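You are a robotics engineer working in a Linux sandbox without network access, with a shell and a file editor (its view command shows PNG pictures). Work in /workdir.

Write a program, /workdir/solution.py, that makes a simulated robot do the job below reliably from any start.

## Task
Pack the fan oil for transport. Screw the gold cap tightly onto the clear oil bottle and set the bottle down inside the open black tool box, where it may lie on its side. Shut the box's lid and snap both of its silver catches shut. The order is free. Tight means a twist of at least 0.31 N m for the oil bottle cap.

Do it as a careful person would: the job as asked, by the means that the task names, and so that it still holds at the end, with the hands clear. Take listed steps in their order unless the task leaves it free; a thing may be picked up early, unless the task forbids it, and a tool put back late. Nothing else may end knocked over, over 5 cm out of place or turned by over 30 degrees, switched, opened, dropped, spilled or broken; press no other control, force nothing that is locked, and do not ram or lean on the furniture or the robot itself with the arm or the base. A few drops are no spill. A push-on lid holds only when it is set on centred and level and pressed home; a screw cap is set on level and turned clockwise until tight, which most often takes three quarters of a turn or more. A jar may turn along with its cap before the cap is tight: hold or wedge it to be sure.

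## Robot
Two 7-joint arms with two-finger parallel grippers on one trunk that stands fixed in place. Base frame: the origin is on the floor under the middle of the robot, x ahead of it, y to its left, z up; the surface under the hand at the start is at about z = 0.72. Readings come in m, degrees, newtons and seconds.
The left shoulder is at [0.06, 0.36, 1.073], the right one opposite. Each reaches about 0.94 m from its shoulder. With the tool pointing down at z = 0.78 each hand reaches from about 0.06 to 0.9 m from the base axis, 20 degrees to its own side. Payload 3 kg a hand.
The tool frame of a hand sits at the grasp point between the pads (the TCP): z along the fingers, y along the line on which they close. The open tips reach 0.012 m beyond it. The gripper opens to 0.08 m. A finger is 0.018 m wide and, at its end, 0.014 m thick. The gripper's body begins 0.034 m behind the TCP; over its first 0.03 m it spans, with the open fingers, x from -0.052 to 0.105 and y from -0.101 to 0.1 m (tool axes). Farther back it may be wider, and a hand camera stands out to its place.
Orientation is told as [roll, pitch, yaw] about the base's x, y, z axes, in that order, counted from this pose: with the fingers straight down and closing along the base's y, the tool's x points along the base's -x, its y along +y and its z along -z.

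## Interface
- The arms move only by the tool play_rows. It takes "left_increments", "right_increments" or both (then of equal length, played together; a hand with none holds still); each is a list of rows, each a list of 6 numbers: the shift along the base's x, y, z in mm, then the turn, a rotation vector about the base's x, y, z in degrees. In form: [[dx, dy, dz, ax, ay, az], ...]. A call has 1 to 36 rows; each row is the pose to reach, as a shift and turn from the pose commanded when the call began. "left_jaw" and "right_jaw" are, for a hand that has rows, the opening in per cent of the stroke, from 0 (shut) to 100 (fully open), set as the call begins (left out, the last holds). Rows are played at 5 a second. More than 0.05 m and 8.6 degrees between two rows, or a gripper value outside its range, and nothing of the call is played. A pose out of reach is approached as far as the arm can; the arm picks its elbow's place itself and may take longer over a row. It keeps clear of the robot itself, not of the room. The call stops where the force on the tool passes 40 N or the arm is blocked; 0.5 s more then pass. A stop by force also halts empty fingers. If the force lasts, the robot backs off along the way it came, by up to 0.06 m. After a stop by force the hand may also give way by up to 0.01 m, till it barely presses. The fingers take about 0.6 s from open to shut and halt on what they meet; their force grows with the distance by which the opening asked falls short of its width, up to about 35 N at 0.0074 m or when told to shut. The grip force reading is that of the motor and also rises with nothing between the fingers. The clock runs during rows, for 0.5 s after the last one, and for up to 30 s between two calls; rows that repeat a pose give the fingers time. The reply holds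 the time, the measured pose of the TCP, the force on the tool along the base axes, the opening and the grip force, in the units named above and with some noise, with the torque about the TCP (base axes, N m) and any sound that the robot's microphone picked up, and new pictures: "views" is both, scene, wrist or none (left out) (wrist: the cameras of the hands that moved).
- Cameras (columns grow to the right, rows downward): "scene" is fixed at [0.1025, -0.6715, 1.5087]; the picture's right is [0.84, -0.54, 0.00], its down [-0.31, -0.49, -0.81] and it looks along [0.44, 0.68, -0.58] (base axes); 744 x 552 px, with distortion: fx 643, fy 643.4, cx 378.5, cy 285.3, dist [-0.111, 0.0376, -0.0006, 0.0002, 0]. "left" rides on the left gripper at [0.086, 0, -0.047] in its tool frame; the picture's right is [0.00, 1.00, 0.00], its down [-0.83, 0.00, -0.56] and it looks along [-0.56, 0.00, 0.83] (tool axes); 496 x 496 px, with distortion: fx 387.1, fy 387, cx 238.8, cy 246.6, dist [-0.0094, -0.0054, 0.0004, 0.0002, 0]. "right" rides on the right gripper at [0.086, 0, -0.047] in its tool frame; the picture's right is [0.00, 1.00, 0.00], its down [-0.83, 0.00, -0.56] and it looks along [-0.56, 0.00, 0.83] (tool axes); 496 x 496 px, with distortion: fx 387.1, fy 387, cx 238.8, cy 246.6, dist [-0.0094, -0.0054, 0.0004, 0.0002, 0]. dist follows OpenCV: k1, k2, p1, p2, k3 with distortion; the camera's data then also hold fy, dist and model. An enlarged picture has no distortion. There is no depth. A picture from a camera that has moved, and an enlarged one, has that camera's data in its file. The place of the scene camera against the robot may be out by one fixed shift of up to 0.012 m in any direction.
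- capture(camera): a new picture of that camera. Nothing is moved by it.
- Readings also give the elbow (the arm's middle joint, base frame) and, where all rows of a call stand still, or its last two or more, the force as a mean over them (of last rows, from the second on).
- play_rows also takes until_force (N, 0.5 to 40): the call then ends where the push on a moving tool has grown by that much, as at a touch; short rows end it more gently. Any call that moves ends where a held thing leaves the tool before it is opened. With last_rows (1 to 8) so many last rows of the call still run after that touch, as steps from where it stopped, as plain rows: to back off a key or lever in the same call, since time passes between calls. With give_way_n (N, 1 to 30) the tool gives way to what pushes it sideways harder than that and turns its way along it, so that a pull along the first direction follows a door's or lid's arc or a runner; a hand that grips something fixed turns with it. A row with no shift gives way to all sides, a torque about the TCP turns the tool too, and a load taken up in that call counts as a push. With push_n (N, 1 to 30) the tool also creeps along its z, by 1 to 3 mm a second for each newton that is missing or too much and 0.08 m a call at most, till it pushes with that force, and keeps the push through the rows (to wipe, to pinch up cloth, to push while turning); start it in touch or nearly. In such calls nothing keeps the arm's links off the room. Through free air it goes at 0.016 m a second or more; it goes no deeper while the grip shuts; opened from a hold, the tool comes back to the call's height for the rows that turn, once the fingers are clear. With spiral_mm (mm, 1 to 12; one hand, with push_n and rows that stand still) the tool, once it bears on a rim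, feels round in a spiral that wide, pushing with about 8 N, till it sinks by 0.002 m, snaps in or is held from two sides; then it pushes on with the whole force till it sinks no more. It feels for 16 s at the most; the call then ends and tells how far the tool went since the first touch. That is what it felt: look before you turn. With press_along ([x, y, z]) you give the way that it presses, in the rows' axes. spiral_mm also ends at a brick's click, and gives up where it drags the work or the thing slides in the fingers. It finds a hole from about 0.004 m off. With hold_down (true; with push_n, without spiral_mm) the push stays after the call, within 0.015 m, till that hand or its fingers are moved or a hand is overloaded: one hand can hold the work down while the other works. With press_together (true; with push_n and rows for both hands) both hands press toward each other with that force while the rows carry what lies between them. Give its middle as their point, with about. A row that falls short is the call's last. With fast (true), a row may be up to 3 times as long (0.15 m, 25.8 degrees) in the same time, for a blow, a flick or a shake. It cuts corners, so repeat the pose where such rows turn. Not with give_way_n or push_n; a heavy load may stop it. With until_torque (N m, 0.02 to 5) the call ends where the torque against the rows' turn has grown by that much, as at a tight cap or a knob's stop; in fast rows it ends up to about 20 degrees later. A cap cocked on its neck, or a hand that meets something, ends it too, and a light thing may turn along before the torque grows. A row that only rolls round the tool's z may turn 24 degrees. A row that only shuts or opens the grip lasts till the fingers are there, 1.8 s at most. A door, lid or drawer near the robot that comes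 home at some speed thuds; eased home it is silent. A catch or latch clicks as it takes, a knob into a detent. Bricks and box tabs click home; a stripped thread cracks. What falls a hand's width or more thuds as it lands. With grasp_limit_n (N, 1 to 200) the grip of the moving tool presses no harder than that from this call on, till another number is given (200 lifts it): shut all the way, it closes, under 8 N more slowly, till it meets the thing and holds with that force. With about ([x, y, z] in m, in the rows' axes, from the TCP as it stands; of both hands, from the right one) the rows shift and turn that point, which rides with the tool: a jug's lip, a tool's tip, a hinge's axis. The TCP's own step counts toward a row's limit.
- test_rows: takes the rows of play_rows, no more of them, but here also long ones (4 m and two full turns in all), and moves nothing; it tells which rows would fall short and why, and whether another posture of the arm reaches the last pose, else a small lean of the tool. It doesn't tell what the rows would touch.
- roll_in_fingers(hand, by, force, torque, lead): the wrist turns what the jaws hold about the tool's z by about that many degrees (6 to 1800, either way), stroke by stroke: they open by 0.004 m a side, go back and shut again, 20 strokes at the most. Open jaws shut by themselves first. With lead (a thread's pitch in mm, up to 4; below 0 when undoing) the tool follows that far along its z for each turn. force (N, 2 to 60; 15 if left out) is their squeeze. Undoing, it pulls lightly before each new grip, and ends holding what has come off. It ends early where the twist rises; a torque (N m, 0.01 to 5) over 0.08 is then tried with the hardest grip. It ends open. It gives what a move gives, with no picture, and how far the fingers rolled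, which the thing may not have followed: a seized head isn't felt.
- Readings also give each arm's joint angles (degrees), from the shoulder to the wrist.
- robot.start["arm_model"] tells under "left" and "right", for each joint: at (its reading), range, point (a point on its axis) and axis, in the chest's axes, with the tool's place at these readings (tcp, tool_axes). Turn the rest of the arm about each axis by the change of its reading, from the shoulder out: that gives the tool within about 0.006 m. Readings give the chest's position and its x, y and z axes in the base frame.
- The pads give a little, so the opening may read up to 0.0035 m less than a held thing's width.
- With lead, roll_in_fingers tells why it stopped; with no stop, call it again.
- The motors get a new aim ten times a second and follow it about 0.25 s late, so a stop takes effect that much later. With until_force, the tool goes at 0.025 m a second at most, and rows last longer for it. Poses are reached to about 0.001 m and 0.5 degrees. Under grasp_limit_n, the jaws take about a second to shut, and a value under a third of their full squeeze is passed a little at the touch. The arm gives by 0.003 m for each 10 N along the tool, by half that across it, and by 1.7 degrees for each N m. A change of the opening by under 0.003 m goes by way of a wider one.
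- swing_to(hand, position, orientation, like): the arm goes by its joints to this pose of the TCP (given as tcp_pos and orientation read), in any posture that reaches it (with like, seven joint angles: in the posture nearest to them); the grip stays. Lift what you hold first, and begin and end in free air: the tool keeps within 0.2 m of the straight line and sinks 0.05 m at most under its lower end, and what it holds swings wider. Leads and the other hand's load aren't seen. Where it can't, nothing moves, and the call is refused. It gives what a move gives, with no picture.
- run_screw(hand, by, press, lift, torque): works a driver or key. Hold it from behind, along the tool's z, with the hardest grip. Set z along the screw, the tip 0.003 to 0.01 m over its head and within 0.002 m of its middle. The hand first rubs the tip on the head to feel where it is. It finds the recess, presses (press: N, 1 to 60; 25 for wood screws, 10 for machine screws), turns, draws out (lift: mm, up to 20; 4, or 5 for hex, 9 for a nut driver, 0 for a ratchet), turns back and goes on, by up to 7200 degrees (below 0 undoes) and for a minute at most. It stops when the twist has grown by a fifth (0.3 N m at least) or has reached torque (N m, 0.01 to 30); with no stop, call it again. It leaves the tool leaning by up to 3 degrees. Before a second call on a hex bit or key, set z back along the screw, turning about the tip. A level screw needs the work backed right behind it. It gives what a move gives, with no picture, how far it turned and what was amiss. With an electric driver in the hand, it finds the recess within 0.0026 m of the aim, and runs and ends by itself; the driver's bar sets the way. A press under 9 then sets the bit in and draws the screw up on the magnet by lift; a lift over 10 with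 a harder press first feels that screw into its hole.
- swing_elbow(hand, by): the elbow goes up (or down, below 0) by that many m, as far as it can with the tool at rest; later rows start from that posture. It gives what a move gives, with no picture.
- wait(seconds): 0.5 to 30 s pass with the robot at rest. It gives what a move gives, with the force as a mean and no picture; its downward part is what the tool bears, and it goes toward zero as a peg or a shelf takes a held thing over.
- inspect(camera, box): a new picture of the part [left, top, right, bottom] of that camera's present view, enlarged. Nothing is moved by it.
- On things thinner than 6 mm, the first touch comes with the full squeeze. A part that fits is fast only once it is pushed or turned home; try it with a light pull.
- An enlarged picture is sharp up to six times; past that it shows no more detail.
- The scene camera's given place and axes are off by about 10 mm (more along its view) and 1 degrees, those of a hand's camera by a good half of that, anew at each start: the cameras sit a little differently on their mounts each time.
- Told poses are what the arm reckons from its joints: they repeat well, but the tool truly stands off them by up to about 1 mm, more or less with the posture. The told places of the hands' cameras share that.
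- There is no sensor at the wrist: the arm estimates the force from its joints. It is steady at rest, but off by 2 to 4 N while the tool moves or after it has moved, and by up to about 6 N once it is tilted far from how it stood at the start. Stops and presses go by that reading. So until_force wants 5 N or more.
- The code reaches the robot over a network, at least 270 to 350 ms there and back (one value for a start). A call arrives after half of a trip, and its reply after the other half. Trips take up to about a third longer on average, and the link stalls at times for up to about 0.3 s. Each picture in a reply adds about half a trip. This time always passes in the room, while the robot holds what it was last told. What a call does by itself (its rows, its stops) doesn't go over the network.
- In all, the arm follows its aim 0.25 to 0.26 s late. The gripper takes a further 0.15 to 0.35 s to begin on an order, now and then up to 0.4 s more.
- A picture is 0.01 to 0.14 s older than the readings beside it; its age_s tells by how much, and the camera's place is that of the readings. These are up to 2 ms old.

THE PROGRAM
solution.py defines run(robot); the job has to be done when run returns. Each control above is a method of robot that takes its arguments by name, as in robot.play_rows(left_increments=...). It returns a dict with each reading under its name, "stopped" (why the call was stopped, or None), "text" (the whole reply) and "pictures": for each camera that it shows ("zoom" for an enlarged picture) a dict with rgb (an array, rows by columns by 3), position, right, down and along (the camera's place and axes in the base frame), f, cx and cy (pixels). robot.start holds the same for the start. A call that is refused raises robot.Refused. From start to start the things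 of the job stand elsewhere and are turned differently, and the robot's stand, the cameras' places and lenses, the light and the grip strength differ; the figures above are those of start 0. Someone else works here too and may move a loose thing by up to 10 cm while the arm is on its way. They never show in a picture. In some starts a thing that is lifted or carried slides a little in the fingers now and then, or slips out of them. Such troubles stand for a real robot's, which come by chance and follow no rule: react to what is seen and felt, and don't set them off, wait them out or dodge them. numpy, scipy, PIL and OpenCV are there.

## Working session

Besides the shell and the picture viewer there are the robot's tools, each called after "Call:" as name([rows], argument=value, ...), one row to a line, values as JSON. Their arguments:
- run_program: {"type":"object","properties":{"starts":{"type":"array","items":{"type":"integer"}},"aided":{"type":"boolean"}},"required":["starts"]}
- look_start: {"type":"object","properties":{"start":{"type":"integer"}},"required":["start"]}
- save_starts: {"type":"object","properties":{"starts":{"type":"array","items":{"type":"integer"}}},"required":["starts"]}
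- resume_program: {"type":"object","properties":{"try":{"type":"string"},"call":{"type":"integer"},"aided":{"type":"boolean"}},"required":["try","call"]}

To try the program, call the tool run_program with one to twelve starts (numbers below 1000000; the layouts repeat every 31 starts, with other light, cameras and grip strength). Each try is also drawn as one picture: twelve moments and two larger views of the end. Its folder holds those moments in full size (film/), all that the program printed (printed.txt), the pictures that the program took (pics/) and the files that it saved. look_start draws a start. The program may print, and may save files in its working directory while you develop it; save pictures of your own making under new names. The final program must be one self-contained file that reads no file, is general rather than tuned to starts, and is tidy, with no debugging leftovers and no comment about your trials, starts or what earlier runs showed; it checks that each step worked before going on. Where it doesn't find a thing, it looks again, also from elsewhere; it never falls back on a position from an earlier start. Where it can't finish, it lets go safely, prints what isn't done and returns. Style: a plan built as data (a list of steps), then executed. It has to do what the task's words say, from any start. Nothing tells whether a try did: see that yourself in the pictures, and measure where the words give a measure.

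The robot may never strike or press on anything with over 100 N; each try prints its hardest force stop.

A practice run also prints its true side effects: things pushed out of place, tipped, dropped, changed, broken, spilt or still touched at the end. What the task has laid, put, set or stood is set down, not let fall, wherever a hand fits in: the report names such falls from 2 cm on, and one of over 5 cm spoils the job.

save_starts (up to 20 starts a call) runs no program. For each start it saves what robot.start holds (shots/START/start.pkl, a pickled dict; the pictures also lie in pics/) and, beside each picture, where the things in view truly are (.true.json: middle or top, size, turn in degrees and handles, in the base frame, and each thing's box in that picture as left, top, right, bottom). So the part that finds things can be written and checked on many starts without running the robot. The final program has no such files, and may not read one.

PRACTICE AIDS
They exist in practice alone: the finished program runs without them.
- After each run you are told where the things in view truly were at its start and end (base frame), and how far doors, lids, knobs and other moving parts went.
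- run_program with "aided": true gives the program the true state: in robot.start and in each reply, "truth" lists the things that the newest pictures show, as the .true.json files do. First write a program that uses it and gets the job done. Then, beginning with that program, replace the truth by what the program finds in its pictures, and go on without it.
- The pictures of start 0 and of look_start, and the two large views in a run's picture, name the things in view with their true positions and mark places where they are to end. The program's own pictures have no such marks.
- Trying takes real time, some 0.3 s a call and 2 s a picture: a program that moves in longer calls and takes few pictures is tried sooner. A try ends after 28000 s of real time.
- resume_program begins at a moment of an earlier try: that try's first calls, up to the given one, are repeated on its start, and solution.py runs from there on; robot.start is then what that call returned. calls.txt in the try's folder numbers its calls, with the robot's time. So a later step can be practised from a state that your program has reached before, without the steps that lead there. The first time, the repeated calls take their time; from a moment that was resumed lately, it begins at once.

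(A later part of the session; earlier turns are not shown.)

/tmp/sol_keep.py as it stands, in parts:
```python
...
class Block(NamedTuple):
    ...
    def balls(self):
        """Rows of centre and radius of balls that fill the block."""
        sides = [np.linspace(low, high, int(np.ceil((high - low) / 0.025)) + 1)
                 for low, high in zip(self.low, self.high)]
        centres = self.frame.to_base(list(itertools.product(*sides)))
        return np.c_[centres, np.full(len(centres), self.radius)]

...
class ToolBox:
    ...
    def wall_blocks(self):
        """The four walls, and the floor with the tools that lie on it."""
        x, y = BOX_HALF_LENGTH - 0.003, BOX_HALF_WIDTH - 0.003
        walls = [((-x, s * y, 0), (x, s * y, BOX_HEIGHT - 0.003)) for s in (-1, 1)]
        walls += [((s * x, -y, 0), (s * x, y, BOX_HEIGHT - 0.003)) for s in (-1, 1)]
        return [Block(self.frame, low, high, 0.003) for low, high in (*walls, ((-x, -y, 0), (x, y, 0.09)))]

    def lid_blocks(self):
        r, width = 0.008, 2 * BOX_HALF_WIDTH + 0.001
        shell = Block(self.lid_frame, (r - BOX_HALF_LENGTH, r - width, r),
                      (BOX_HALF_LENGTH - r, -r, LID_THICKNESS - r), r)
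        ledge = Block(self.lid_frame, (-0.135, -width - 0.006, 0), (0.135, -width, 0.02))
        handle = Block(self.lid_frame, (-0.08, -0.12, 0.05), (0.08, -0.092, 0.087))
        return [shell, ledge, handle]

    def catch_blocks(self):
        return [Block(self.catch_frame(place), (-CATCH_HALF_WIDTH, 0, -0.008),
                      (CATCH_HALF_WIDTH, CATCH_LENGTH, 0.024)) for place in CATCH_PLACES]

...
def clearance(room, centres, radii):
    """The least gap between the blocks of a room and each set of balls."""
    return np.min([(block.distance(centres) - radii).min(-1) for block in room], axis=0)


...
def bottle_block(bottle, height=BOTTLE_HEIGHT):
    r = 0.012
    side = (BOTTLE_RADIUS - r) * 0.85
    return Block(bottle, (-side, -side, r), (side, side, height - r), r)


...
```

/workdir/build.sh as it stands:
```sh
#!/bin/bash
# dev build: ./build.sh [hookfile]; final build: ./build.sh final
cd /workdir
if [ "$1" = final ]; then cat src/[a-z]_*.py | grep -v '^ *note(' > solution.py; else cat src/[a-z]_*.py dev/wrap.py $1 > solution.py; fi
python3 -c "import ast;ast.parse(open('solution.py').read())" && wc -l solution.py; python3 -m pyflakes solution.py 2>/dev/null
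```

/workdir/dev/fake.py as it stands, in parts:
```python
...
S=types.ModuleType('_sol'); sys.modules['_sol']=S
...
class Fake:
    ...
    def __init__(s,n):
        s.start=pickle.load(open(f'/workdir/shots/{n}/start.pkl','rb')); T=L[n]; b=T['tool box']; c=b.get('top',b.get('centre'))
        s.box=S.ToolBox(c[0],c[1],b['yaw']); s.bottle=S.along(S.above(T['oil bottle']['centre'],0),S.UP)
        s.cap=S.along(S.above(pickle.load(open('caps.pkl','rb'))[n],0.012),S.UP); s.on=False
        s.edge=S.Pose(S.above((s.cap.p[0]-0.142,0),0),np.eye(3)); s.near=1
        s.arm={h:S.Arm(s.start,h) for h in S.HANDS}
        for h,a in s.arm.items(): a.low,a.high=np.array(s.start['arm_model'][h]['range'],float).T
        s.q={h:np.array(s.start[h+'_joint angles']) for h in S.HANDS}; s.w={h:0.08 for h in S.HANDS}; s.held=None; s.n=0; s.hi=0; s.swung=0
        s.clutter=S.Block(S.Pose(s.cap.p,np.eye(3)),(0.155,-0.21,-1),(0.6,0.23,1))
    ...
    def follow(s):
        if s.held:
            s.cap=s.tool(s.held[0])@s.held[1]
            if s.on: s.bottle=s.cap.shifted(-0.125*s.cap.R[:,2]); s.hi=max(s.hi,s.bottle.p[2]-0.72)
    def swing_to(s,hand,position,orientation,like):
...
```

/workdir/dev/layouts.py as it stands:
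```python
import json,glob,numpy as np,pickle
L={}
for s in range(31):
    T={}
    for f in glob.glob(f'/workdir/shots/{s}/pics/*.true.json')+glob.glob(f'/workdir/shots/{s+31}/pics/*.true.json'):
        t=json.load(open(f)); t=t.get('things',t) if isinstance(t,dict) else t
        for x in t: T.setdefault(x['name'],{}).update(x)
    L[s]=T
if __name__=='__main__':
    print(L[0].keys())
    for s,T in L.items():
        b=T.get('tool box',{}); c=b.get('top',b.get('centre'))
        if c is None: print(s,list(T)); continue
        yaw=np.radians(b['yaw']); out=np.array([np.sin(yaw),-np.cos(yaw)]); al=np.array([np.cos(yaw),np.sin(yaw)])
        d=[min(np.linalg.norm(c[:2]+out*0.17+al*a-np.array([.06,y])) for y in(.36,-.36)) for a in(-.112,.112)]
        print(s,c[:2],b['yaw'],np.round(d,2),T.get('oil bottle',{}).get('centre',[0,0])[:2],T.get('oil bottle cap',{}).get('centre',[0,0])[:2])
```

```bash
cd /workdir; cat src/b_vision.py
```

```text
# ---------------------------------------------------------------- pictures

def tool_pose(reply, hand):
    tilt = Rotation.from_euler("xyz", reply[f"{hand}_orientation"], degrees=True).as_matrix()
    return Pose(np.array(reply[f"{hand}_tcp_pos"], float), tilt @ FINGERS_DOWN)


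def ramp(value, zero, one):
    return np.clip((value - zero) / (one - zero), 0, 1)


class View:
    """A hand camera's picture. The mount (shift and turn) corrects the camera's told place."""

    def __init__(self, picture, tool, width, mount):
        self.picture, self.tool, self.width = picture, tool, width
        self.rgb = picture["rgb"]
        self.told = Pose(np.array(picture["position"], float),
                         np.array([picture["right"], picture["down"], picture["along"]]).T)
        self.camera = self.mounted(mount)
        self.focal = np.array([picture["f"], picture.get("fy", picture["f"])])
        self.centre = np.array([picture["cx"], picture["cy"]])
        self.dist = np.array(picture.get("dist", np.zeros(5)), float)

    def mounted(self, mount):
        return Pose(self.told.to_base(mount[:3]),
                    self.told.R @ Rotation.from_rotvec(mount[3:]).as_matrix())

    def remounted(self, mount):
        return View(self.picture, self.tool, self.width, mount)

    def project(self, points):
        local = self.camera.from_base(points)
        xy = local[..., :2] / np.maximum(local[..., 2:], 0.01)
        r2 = np.minimum((xy ** 2).sum(-1, keepdims=True), 1.0)
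        return self.centre + self.focal * xy * (1 + self.dist[0] * r2 + self.dist[1] * r2 ** 2)

    def rays(self, pixels):
        """Directions, in the camera's axes, in which these pixels look."""
        xy = (np.asarray(pixels, float).reshape(-1, 1, 2) - self.centre) / self.focal
        xy = cv2.undistortPoints(xy, np.eye(3), self.dist).reshape(-1, 2)
        return unit(np.c_[xy, np.ones(len(xy))])

    def silhouette(self, *hulls, shrink=1):
        mask = np.zeros([size // shrink for size in self.rgb.shape[:2]], np.uint8)
        for points in hulls:
            corners = cv2.convexHull(self.project(points).astype(np.float32))
            cv2.fillConvexPoly(mask, ((corners + 0.5) // shrink).astype(np.int32), 1)
        return mask

    @staticmethod
    def sample(image, pixels):
        return ndimage.map_coordinates(image, [pixels[..., 1], pixels[..., 0]], order=1)

    def sees(self, pixels):
        return self.sample(self.unhidden, pixels) > 0.99

    @cached_property
    def unhidden(self):
        """One where the hand's own fingers don't hide the room."""
        half = self.width / 2
        finger = np.array([[x, half + y, z] for x in (-0.011, 0.011) for y, z in (
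            (-0.002, 0.014), (0.017, 0.014), (-0.002, -0.034), (0.034, -0.034), (0.03, -0.015))])
        hidden = self.silhouette(*(self.tool.to_base(finger * [1, side, 1]) for side in (-1, 1)))
        return (hidden == 0).astype(np.float32)

    @cached_property
    def tones(self):
        """Brightness, red over blue and red over green, as logarithms, less those of the table."""
        red, green, blue = cv2.split(np.log(cv2.GaussianBlur(self.rgb.astype(np.float32), (0, 0), 0.7) + 8))
        tones = np.stack([(red + green) / 2, red - blue, red - green])
        seen = tones[:, ::4, ::4][:, self.unhidden[::4, ::4] > 0]
        warmth = seen[1] + seen[2]
        wood = seen[:, np.abs(warmth - np.percentile(warmth, 85)) < 0.06]
        return tones - np.median(wood, axis=1)[:, None, None]

    @cached_property
    def dark(self):
        return -2 * np.exp(self.tones[0] / 2)

    @cached_property
    def black(self):
        return ramp(self.tones[0], -0.1, -0.6) * ramp(self.tones[1], -0.14, -0.3)

    @cached_property
    def black_gain(self):
        return cv2.resize((self.black - 0.35) * self.unhidden, None, fx=0.25, fy=0.25,
                          interpolation=cv2.INTER_AREA)

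    @cached_property
    def gold(self):
        return cv2.GaussianBlur(ramp(self.tones[1], 0.1, 0.5) * ramp(self.tones[2], 0.55, 0.35), (0, 0), 1.0)

    @cached_property
    def warm(self):
        return self.tones[1]

    @cached_property
    def blue(self):
        return self.tones[0] + self.tones[2] / 2 - self.tones[1]


def calibrate(views):
    """The mount that makes features matched between the views of one hand's camera agree."""
    sift = cv2.SIFT_create(2500, contrastThreshold=0.012, edgeThreshold=12, enable_precise_upscale=True)
    features = []
    for view in views:
        grey = (255 * (cv2.cvtColor(view.rgb, cv2.COLOR_RGB2GRAY) / 255) ** 0.7).astype(np.uint8)
        mask = cv2.erode(view.unhidden.astype(np.uint8), np.ones((61, 61), np.uint8))
        points, codes = sift.detectAndCompute(grey, mask)
        if len(points) > 10:
            features.append((view, view.rays([point.pt for point in points]),
                             np.sqrt(codes / codes.sum(1, keepdims=True))))

    def miss(mount, view_a, rays_a, view_b, rays_b):
        a, b = view_a.mounted(mount), view_b.mounted(mount)
        base, rays_a, rays_b = unit(b.p - a.p), rays_a @ a.R.T, rays_b @ b.R.T
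        across_a, across_b = np.cross(base, rays_a), np.cross(base, rays_b)
        spread = np.sqrt((across_a ** 2).sum(-1) + (across_b ** 2).sum(-1))
        return np.einsum("...i,...i", across_a, rays_b) / spread * view_a.focal[0]

    mount, matches = np.zeros(6), []
    for (view_a, rays_a, codes_a), (view_b, rays_b, codes_b) in itertools.combinations(features, 2):
        if np.linalg.norm(view_a.told.p - view_b.told.p) < 0.04:
            continue
        unlike = np.sqrt(np.maximum(2 - 2 * codes_a @ codes_b.T, 0))
        unlike[np.abs(miss(mount, view_a, rays_a[:, None], view_b, rays_b[None])) > 16] = 2
        best, two = unlike.argmin(1), np.partition(unlike, 1, axis=1)
        good = ((two[:, 0] < np.minimum(0.75 * two[:, 1], 0.42))
                & (unlike.argmin(0)[best] == np.arange(len(best))))
        matches.append((view_a, rays_a[good], view_b, rays_b[best[good]]))

    def misses(m):
        return np.concatenate([miss(m, *match) for match in matches] + [m[:3] * 60, m[3:] * 30])

    for scale in (4, 1.2, 0.4):
        mount = least_squares(misses, mount, loss="cauchy", f_scale=scale, x_scale=0.01).x
    return mount


class Look(NamedTuple):
    """How a convex part shows in a view."""
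    image: str                  # the view's image in which the part is bright
    contrast: float             # the least fall of that image at an edge
    hidden_by: tuple = ()       # the other parts that may hide its outline


def outline_edges(view, hulls, index, look, reach):
    """Where the look's image falls most steeply across the outline of one convex hull.

    Gives the outline's points as weights on the hull's points, their outward normals, the edges
    found near them, and the number of points that were looked at.
    """
    corners = view.project(hulls[index])
    order = cv2.convexHull(corners.astype(np.float32), returnPoints=False).ravel()
    sides = corners[np.roll(order, -1)] - corners[order]
    lengths = np.linalg.norm(sides, axis=1)
    ends = np.cumsum(lengths)
    along = np.linspace(0, ends[-1], int(np.clip(ends[-1] / 4, 24, 240)), endpoint=False)
    side = np.searchsorted(ends, along, side="right")
    rest = (ends[side] - along) / lengths[side]
    weights = np.zeros((len(along), len(corners)))
    weights[np.arange(len(along)), order[side]] = rest
    weights[np.arange(len(along)), np.roll(order, -1)[side]] = 1 - rest
    points = weights @ hulls[index]
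    pixels, normals = view.project(points), unit(sides[side][:, ::-1] * [1, -1])
    offsets = np.arange(-reach - 1, reach + 1.1, 0.25)
    lines = pixels[:, None] + offsets[:, None] * normals[:, None]
    looked = view.sees(lines).all(1) & (view.camera.from_base(points)[:, 2] > 0.04)
    for other in look.hidden_by:
        looked &= view.sample(view.silhouette(hulls[other]).astype(np.float32), lines).max(1) == 0
    profile = view.sample(getattr(view, look.image), lines)
    fall = profile[:, :-8] - profile[:, 8:]
    steepest = np.argmax(fall * (1 - 0.3 * (offsets[4:-4] / reach) ** 2), axis=1)
    found = looked & (fall[np.arange(len(fall)), steepest] > look.contrast)
    edges = pixels + offsets[4:-4][steepest, None] * normals
    return weights[found], normals[found], edges[found], int(looked.sum())


def fit_outline(views, shape, values, scales, looks, reaches):
    """Adjusts values until the hulls that shape(values) gives lie on edges in the views.

    There is one look for each hull. Also gives the share of the outline that lies on edges.
    """
    values, scales, share = np.array(values, float), np.array(scales, float), 0.0
    for reach in reaches:
        hulls, found, looked = shape(values), [], 0
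        for view, (index, look) in itertools.product(views, enumerate(looks)):
            *edges, count = outline_edges(view, hulls, index, look, reach)
            found.append((view, index, *edges))
            looked += count
        if sum(len(item[2]) for item in found) < 12:
            return values, 0.0

        def misses(change):
            moved = shape(values + change * scales)
            return np.concatenate([((view.project(weights @ moved[index]) - edges) * normals).sum(1)
                                   for view, index, weights, normals, edges in found])

        fit = least_squares(lambda change: np.r_[misses(change), 0.05 * change], np.zeros(len(values)),
                            loss="cauchy", f_scale=max(reach / 5, 0.6), max_nfev=25)
        share = float((np.abs(misses(fit.x)) < 1.5).sum() / looked)
        values = values + fit.x * scales
    return values, share


def mean_over(views, measure, least=2):
    """The mean of measure(view), which gives values and where they count, over the views."""
    total, count = 0.0, 0.0
    for view in views:
        value, counts = measure(view)
        total, count = total + value * counts, count + counts
    return total / np.maximum(count, min(least, len(views)))


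def behind(blocks, eye, points):
    """Which points the blocks hide from the eye."""
    hidden = np.zeros(np.shape(points)[:-1], bool)
    for block in blocks:
        start = block.frame.from_base(eye)
        way = block.frame.from_base(points) - start + 1e-9
        cuts = np.stack([(np.array(block.low) - block.radius - start) / way,
                         (np.array(block.high) + block.radius - start) / way])
        enter, leave = cuts.min(0).max(-1), cuts.max(0).min(-1)
        hidden |= (enter < leave) & (enter > 0) & (enter < 1)
    return hidden


def behind_box(eye, points, box):
    """Which points the box hides from the eye; those inside it show through its opening."""
    body, lid = box.body_block(), box.lid_blocks()[0]
    rise = eye - points
    at_rim = points + rise * (TABLE_Z + BOX_HEIGHT - 0.006 - points[..., 2:]) / rise[..., 2:]
    through_opening = (body.distance(points) < 0) & (body.distance(at_rim) < -0.005)
    return behind([lid], eye, points) | behind([body], eye, points) & ~through_opening


# ---------------------------------------------------------------- finding things

def fit_box(views, box, reaches=(14, 8, 8, 4, 3)):
    """The box as its dark outline shows it, starting from a guess, and how well that fits."""
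    looks = [Look("dark", 0.15, (1,)), Look("dark", 0.15, (0,))] if box.lid else [Look("dark", 0.15)]
    values, share = fit_outline(views, lambda v: ToolBox(*v, box.lid).hulls(), [box.x, box.y, box.yaw],
                                [0.002, 0.002, 0.5], looks, reaches)
    return ToolBox(*map(float, values), box.lid), share


def box_cover(views, box):
    """How much black the box's upper part covers in the views, less what else it covers."""
    upper_half = box.body_block()._replace(low=(-BOX_HALF_LENGTH, -BOX_HALF_WIDTH, BOX_HEIGHT / 2))
    hulls = [upper_half.corners(), box.lid_blocks()[0].corners()]
    return sum(float((view.black_gain * view.silhouette(*hulls, shrink=4)).sum()) for view in views)


def most_covering(views, box, steps):
    """Slides and turns a box's shape until it covers the most black. Gives the cover and the box."""
    best = box_cover(views, box), box
    for step in steps:
        last = None
        while last is not best:
            last = best
            for move in np.vstack([np.eye(3), -np.eye(3)]) * [step, step, 300 * step]:
                moved = best[1].moved(*move)
                best = max(best, (box_cover(views, moved), moved), key=itemgetter(0))
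    return best


def find_box(views):
    """The open box, looked for from the blackest place on the table, and how well it fits."""
    points = grid(TABLE_AREA, 0.01) + above((0, 0), BOX_HEIGHT / 2)

    def black(view):
        pixels = view.project(points)
        return view.sample(view.black, pixels), view.sees(pixels)

    (x, y, _), _ = best_of(points, cv2.blur(mean_over(views, black, least=len(views)), (21, 21)))
    rough = sorted((most_covering(views, ToolBox(x, y, yaw), (0.04,)) for yaw in range(0, 360, 45)),
                   key=itemgetter(0))
    _, box = max((most_covering(views, box, (0.02, 0.008)) for _, box in rough[-3:]), key=itemgetter(0))
    return fit_box(views, box)


def refind_box(views, box):
    """The box where it was or somewhere near, and how well it fits.

    A sheen on the lid can shift the black along the box, so several places in that line are tried.
    """
    near, _ = fit_box(views, most_covering(views, box, (0.04, 0.02, 0.008))[1])
    guesses = [box, *(near.moved(shift, 0, 0) for shift in np.arange(-0.15, 0.16, 0.025))]
    return max((fit_box(views, guess) for guess in guesses), key=itemgetter(1))


def find_bottle(views, box, area=TABLE_AREA):
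    """The place where all the views show an upright column paler than both its sides."""
    places = grid(area, 0.005)

    def column(view):
        pale = cv2.GaussianBlur(-view.warm, (0, 0), 1.0)
        sideways = unit(np.cross(places - view.camera.p, UP))
        values, counts = 0.0, 0.0
        for height in (0.03, 0.05, 0.065, 0.08, 0.095):
            middle = places + above((0, 0), height)
            pixels = [view.project(middle + sideways * d) for d in (-0.027, -0.013, 0.013, 0.027)]
            left, in_left, in_right, right = (view.sample(pale, p) for p in pixels)
            counts_here = view.sees(pixels[0]) & view.sees(pixels[3]) & ~behind_box(view.camera.p, middle, box)
            step = np.minimum(in_left, in_right) - np.maximum(left, right)
            values, counts = values + ramp(step, 0, 0.1) * counts_here, counts + counts_here
        return values / np.maximum(counts, 1), counts / 5

    score = mean_over(views, column, least=3)
    return best_of(places, score * (box.body_block().distance(places + above((0, 0), 0.05)) > 0.015))


def find_gold(views, box, points):
    """Of these points, the one where the views best show a gold spot of the cap's size."""
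    def spot(view):
        ring = revolved(((1, 0),), 8) @ view.camera.R.T
        inside = np.mean([view.sample(view.gold, view.project(points + 0.007 * d)) for d in ring], axis=0)
        outside = np.mean([view.sample(view.gold, view.project(points + 0.026 * d)) for d in ring], axis=0)
        return inside - 2 * outside, view.sees(view.project(points)) & ~behind_box(view.camera.p, points, box)

    return best_of(points, mean_over(views, spot, least=3))


def find_cap(views, box):
    """The cap's middle at any height up to the bottle's top, looked for along the rays to gold spots."""
    heights, points = TABLE_Z + np.arange(0.008, 0.15, 0.002), [np.zeros((1, 3))]
    for view in views:
        _, _, sizes, middles = cv2.connectedComponentsWithStats((view.gold > 0.5).astype(np.uint8))
        for middle in middles[1:][sizes[1:, cv2.CC_STAT_AREA] > 25]:
            ray = view.camera.R @ view.rays(middle)[0]
            points.append(view.camera.p + np.outer(heights - view.camera.p[2], ray / ray[2]))
    points = np.vstack(points)
    low, high = np.transpose(TABLE_AREA)
    points[:, :2] = np.clip(points[:, :2], low, high)
    return find_gold(views, box, points)


def find_table_edge(views, box):
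    """A frame on the table's near edge, with x onto the table, and how clearly the views turn warmer across it."""
    def best_line(yaw):
        points = grid(((0.2, box.x), (-0.3, 0.6)), 0.004)[:, ::4] @ turn(UP, yaw).T + above((0, 0), 0)

        def warming(view):
            pixels = view.project(points)
            seen = view.sees(pixels) & ~behind_box(view.camera.p, points, box)
            warmth = view.sample(view.tones[1] + view.tones[2], pixels)
            return np.clip((warmth[2:] - warmth[:-2]) / 0.1, -1, 1), seen[2:] & seen[:-2]

        line, clearness = best_of(points[1:-1], mean_over(views, warming).mean(1))
        return Pose(line[0], turn(UP, yaw)), clearness

    return max(map(best_line, np.arange(-15, 15.1, 1.5)), key=itemgetter(1))


def free_room(views, box, points, step):
    """For a grid on a surface, how far each point is from anything that looks unlike that surface."""
    def alike(view):
        pixels = view.project(points)
        seen = view.sees(pixels) & ~behind_box(view.camera.p, points, box)
        if seen.sum() < 100:
            return 0.0, np.zeros_like(seen)
        tones = np.stack([view.sample(cv2.blur(tone, (3, 3)), pixels) for tone in view.tones], -1)
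        off = np.abs(tones - np.median(tones[seen], axis=0)) / [0.8, 0.25, 0.15]
        return ramp(off.max(-1), 1.4, 0.6), seen

    plain = mean_over(views, alike) > 0.6
    return ndimage.distance_transform_edt(np.pad(plain, 1))[1:-1, 1:-1] * step


CAP_POINTS = revolved(((CAP_RADIUS, -CAP_HEIGHT / 2), (CAP_RADIUS, CAP_HEIGHT / 2 - 0.001),
                       (CAP_RADIUS - 0.001, CAP_HEIGHT / 2)))
BODY_POINTS = revolved(BOTTLE_PROFILE)
RING_POINTS = revolved(((RING_RADIUS, RING_HEIGHT - 0.001), (RING_RADIUS, RING_HEIGHT + 0.001)))
CAP_LOOK, RING_LOOK, BODY_LOOK = Look("warm", 0.08), Look("warm", 0.04), Look("blue", 0.05)


def spot_cap(view, box, middle):
    """The middle of an upright cap near this point and at its height, or None."""
    middle, gold = find_gold([view], box, grid(around(middle, 0.1), 0.004) + middle * UP)
    place, share = fit_outline([view], lambda v: [CAP_POINTS + [*v, middle[2]]], middle[:2],
                               [0.001] * 2, [CAP_LOOK], (16, 8, 4, 3))
    note("spot cap", place, gold, share)
    return np.array([*place, middle[2]]) if gold > 0.3 and share > 0.4 else None


def spot_ring(view, box, middle):
    """The middle of the open bottle's ring at this point or near it, or None."""
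    guesses = middle, find_bottle([view], box, around(middle, 0.06))[0]
    place, share = max((fit_outline([view], lambda v: [BODY_POINTS + above(v, 0), RING_POINTS + above(v, 0)],
                                    guess[:2], [0.001] * 2, [BODY_LOOK, RING_LOOK], (30, 16, 8, 4, 3))
                        for guess in guesses), key=itemgetter(1))
    note("spot ring", place, share)
    return above(place, RING_HEIGHT) if share > 0.4 else None


def on_table(values, height, tilt):
    """The pose at x and y whose z is tilted toward a yaw; these are the three values."""
    return Pose(above(values, height), turn(UP, values[2]) @ turn([0, 1, 0], tilt))


def fit_on_table(view, box, middle, height, attitudes, hulls, looks):
    """The pose of a cap near this point at which the hulls in its frame fit the view, or None.

    It is fitted from each of the (tilt, yaw) attitudes; in doubt, an upright one is preferred.
    """
    middle, gold = find_gold([view], box, grid(around(middle, 0.1), 0.004) + above((0, 0), height))

    def fit(tilt, yaw):
        values, share = fit_outline([view], lambda v: [on_table(v, height, tilt).to_base(hull) for hull in hulls],
                                    [*middle[:2], yaw], [0.001, 0.001, 2], looks, (16, 8, 4, 3))
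        note("  fit", tilt, yaw, values, share) if share > 0.5 else None
        return on_table(values, height, tilt), share

    pose, share = max(itertools.starmap(fit, attitudes), key=lambda found: found[1] + 0.15 * found[0].R[2, 2])
    note("on table", pose.p, pose.R[:, 2], gold, share)
    return pose if gold > 0.3 and share > 0.4 else None


def spot_lying_bottle(view, box, middle):
    """The foot and axis of the bottle that lies with its cap near this point, or None."""
    cap = fit_on_table(view, box, middle, BOTTLE_RADIUS, [(90, yaw) for yaw in range(0, 360, 12)],
                       [CAP_POINTS, BODY_POINTS - CAP_ON_BOTTLE * UP], [CAP_LOOK, BODY_LOOK])
    return cap and cap.shifted(-CAP_ON_BOTTLE * cap.R[:, 2])


def spot_loose_cap(view, box, middle, lying=False):
    """The loose cap near this point, with z toward its closed end, or None. Its open end is darker than its rim."""
    attitudes = [(90, yaw) for yaw in range(0, 180, 30)] + ([] if lying else [(0, 0)])
    cap = fit_on_table(view, box, middle, CAP_HEIGHT / 2, attitudes, [CAP_POINTS], [CAP_LOOK])
    if not cap:
        return None
    end = along(cap.p, cap.R[:, 2] * cap.from_base(view.camera.p)[2])
    inside, rim = (view.sample(view.tones[0], view.project(end.to_base(revolved(((radius, CAP_HEIGHT / 2),)))))
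                   for radius in (0.008, CAP_RADIUS - 0.001))
    note("hollow", np.median(rim - inside), np.percentile(rim - inside, [25, 75]), np.median(inside))
    return along(cap.p, -end.R[:, 2]) if np.median(rim - inside) > 0.2 else end


def spot_slide(view, bottle):
    """How far below this pose the hanging bottle shows, or None if it isn't there."""
    shift, share = fit_outline([view], lambda v: [bottle.to_base(BODY_POINTS + v)], np.zeros(3), [0.001] * 3,
                               [BODY_LOOK], (30, 16, 8, 4, 3))
    note("shows bottle", share, shift)
    return -shift[2] if share > 0.55 and np.linalg.norm(shift) < 0.03 else None
```

```bash
cd /workdir/dev; sed -n 80,120p fake.py; python3 - <<'EOF'
s=open('fake.py').read()
if 's.gap' not in s:
    s=s.replace("s.hi=0; s.swung=0","s.hi=0; s.swung=0; s.gap=1")
    s=s.replace("s.hi=max(s.hi,s.bottle.p[2]-0.72)","s.hi=max(s.hi,s.bottle.p[2]-0.72); b=S.bottle_block(s.bottle).balls(); s.gap=min(s.gap,S.clearance(s.box.wall_blocks()[:4]+s.box.lid_blocks()+s.box.catch_blocks(),b[:,:3],b[:,3]))")
    open('fake.py','w').write(s)
EOF
```

```text
    with contextlib.redirect_stdout(out):
        try: S.run(R)
        except Exception: print(traceback.format_exc()[-900:])
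    msg=[l for l in out.getvalue().splitlines() if not l.startswith('The cap took')]
    f=lambda k:[a for a in notes if a[0]==k]
    print(n,'calls',R.n,'cpu %.0f'%(time.time()-t),'hi %.2f'%R.hi,'swung',R.swung,'twist',[np.round([R.edge.from_base(a[1])[0],a[1][1],a[1][2]],2).tolist() for a in f('tighten at')],'spots',[np.round([R.edge.from_base(a[1])[0],a[1][1]],2).tolist() for a in f('stood')][:-1],'carry',[round(float(a[2][0]),1) if a[2] else None for a in f('carry')],*msg,flush=True)
    if verbose:
        for a in notes: print('   ',*a)
if __name__=='__main__':
    for n in sys.argv[1:]:
        if n!='-v': trial(int(n),verbose='-v' in sys.argv)
```

```bash
cd /workdir/dev; sed -i "s/'swung',R.swung,/'swung',R.swung,'gap %.3f'%R.gap,/" fake.py; (python3 fake.py $(seq 0 15) > a.txt 2>&1 &) ; python3 fake.py $(seq 16 30) > b.txt 2>&1; sleep 25; cat a.txt b.txt | cut -c1-200
```

```text
0 calls 153 cpu 29 hi 0.15 swung 0 gap 0.018 twist [[0.14, 0.19, 0.95]] spots [[0.14, 0.19]] carry [1.0, 0.5, 0.4, 0.2, 1.3] The oil is packed.
1 calls 136 cpu 24 hi 0.19 swung 0 gap 0.016 twist [[0.17, 0.08, 0.95]] spots [] carry [2.3, 1.5, 1.4, 1.9] The oil is packed.
2 calls 124 cpu 22 hi 0.15 swung 0 gap 0.020 twist [[0.21, 0.07, 0.95]] spots [] carry [1.1, 0.3, 0.1, 0.8] The oil is packed.
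3 calls 129 cpu 26 hi 0.15 swung 0 gap 0.021 twist [[0.24, 0.07, 0.95]] spots [] carry [1.2, 0.4, 0.2, 1.0] The oil is packed.
4 calls 133 cpu 24 hi 0.15 swung 0 gap 0.017 twist [[0.14, 0.19, 0.95]] spots [] carry [1.7, 1.2, 1.5, 0.8] The oil is packed.
5 calls 156 cpu 23 hi 0.15 swung 0 gap 0.018 twist [[0.16, 0.16, 0.95]] spots [[0.16, 0.16]] carry [1.2, 0.4, 0.1, 0.9] The oil is packed.
6 calls 145 cpu 18 hi 0.15 swung 0 gap 0.021 twist [[0.15, 0.12, 0.95]] spots [[0.15, 0.12]] carry [0.9, 0.4, 0.2, 1.3, 0.9] The oil is packed.
7 calls 130 cpu 14 hi 0.15 swung 0 gap 0.016 twist [[0.19, 0.12, 0.95]] spots [] carry [1.1, 0.3, 0.1, 1.0] The oil is packed.
8 calls 177 cpu 22 hi 0.15 swung 0 gap 0.017 twist [[0.15, 0.13, 0.95]] spots [[0.21, 0.41], [0.15, 0.13]] carry [1.0, 0.4, 0.3, 0.1, 1.3] The oil is packed.
9 calls 175 cpu 29 hi 0.15 swung 0 gap 0.022 twist [[0.14, 0.13, 0.95]] spots [[0.22, 0.33], [0.14, 0.13]] carry [0.9, 0.4, 0.3, 0.2, 0.9] The oil is packed.
10 calls 172 cpu 25 hi 0.15 swung 0 gap 0.018 twist [[0.15, 0.14, 0.95]] spots [[0.15, 0.14]] carry [1.8, 1.1, 1.0, 0.4, 1.0] The oil is packed.
11 calls 140 cpu 22 hi 0.15 swung 0 gap 0.021 twist [[0.14, 0.18, 0.95]] spots [] carry [1.6, 1.2, 0.9, 1.2] The oil is packed.
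12 calls 132 cpu 23 hi 0.15 swung 0 gap 0.022 twist [[0.15, 0.19, 0.95]] spots [] carry [1.7, 1.2, 0.9, 0.7] The oil is packed.
13 calls 130 cpu 18 hi 0.15 swung 0 gap 0.017 twist [[0.14, 0.19, 0.95]] spots [] carry [1.7, 1.2, 1.0, 1.2] The oil is packed.
14 calls 130 cpu 20 hi 0.15 swung 0 gap 0.016 twist [[0.13, 0.18, 0.95]] spots [] carry [2.0, 1.2, 1.0, 1.7] The oil is packed.
15 calls 126 cpu 18 hi 0.15 swung 0 gap 0.017 twist [[0.17, 0.16, 0.95]] spots [] carry [0.9, 0.4, 0.1, 0.8] The oil is packed.
16 calls 145 cpu 27 hi 0.15 swung 0 gap 0.016 twist [[0.15, 0.19, 0.95]] spots [[0.15, 0.19]] carry [1.5, 0.9, 0.7, 0.8, 1.1] The oil is packed.
17 calls 135 cpu 21 hi 0.15 swung 0 gap 0.017 twist [[0.19, 0.13, 0.95]] spots [] carry [1.2, 0.6, 0.4, 1.2] The oil is packed.
18 calls 138 cpu 19 hi 0.19 swung 0 gap 0.021 twist [[0.22, 0.16, 0.95]] spots [] carry [1.1, 0.4, 0.2, 2.4] The oil is packed.
19 calls 147 cpu 26 hi 0.15 swung 0 gap 0.017 twist [[0.19, 0.2, 0.95]] spots [[0.19, 0.2]] carry [0.9, 0.4, 0.1, 0.9] The oil is packed.
20 calls 132 cpu 31 hi 0.15 swung 0 gap 0.016 twist [[0.18, 0.09, 0.95]] spots [] carry [2.2, 1.5, 3.0, 0.9] The oil is packed.
21 calls 130 cpu 20 hi 0.15 swung 0 gap 0.016 twist [[0.21, 0.19, 0.95]] spots [] carry [0.9, 0.4, 0.1, 1.7] The oil is packed.
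22 calls 134 cpu 25 hi 0.15 swung 0 gap 0.021 twist [[0.1, 0.04, 0.95]] spots [] carry [2.4, 1.6, 1.4, 1.3] The oil is packed.
23 calls 126 cpu 22 hi 0.15 swung 0 gap 0.016 twist [[0.2, 0.08, 0.95]] spots [] carry [1.1, 0.3, 0.1, 0.7] The oil is packed.
24 calls 139 cpu 25 hi 0.15 swung 0 gap 0.017 twist [[0.19, 0.1, 0.95]] spots [] carry [0.9, 0.4, 0.1, 1.1] The oil is packed.
25 calls 167 cpu 19 hi 0.15 swung 0 gap 0.016 twist [[0.19, 0.08, 0.95]] spots [] carry [2.1, 1.3, 1.5, 0.7] The oil is packed.
26 calls 129 cpu 22 hi 0.15 swung 0 gap 0.017 twist [[0.18, 0.07, 0.95]] spots [] carry [1.4, 0.7, 0.5, 0.7] The oil is packed.
27 calls 131 cpu 23 hi 0.37 swung 0 gap 0.021 twist [[0.15, 0.05, 0.95]] spots [] carry [1.8, 1.1, 2.2, 2.6] The oil is packed.
28 calls 127 cpu 20 hi 0.15 swung 0 gap 0.023 twist [[0.17, -0.09, 0.95]] spots [] carry [1.7, 1.0, 0.7, 0.6] The oil is packed.
29 calls 136 cpu 21 hi 0.15 swung 0 gap 0.017 twist [[0.19, 0.03, 0.95]] spots [] carry [1.3, 0.7, 0.5, 1.1] The oil is packed.
30 calls 152 cpu 24 hi 0.15 swung 0 gap 0.020 twist [[0.2, 0.1, 0.95]] spots [[0.2, 0.1]] carry [1.0, 0.4, 0.1, 0.9] The oil is packed.
```

```bash
cd /workdir; cp -r src dev/src_v4; ./build.sh; python3 -c "
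import random
random.seed(5)
for lay in ([22,27,1,4,8,13,17,18,21,24,28,29],[0,2,3,5,7,11,12,14,15,23,25,26]):
    print([31*random.randint(200,32000)+l for l in lay])"
```

```text
1900 solution.py
[638963, 265697, 759687, 370392, 813944, 707557, 963559, 861012, 757785, 668539, 943110, 544637]
[35650, 859818, 479170, 794411, 964448, 259171, 665427, 58883, 921335, 165532, 121204, 383868]
```

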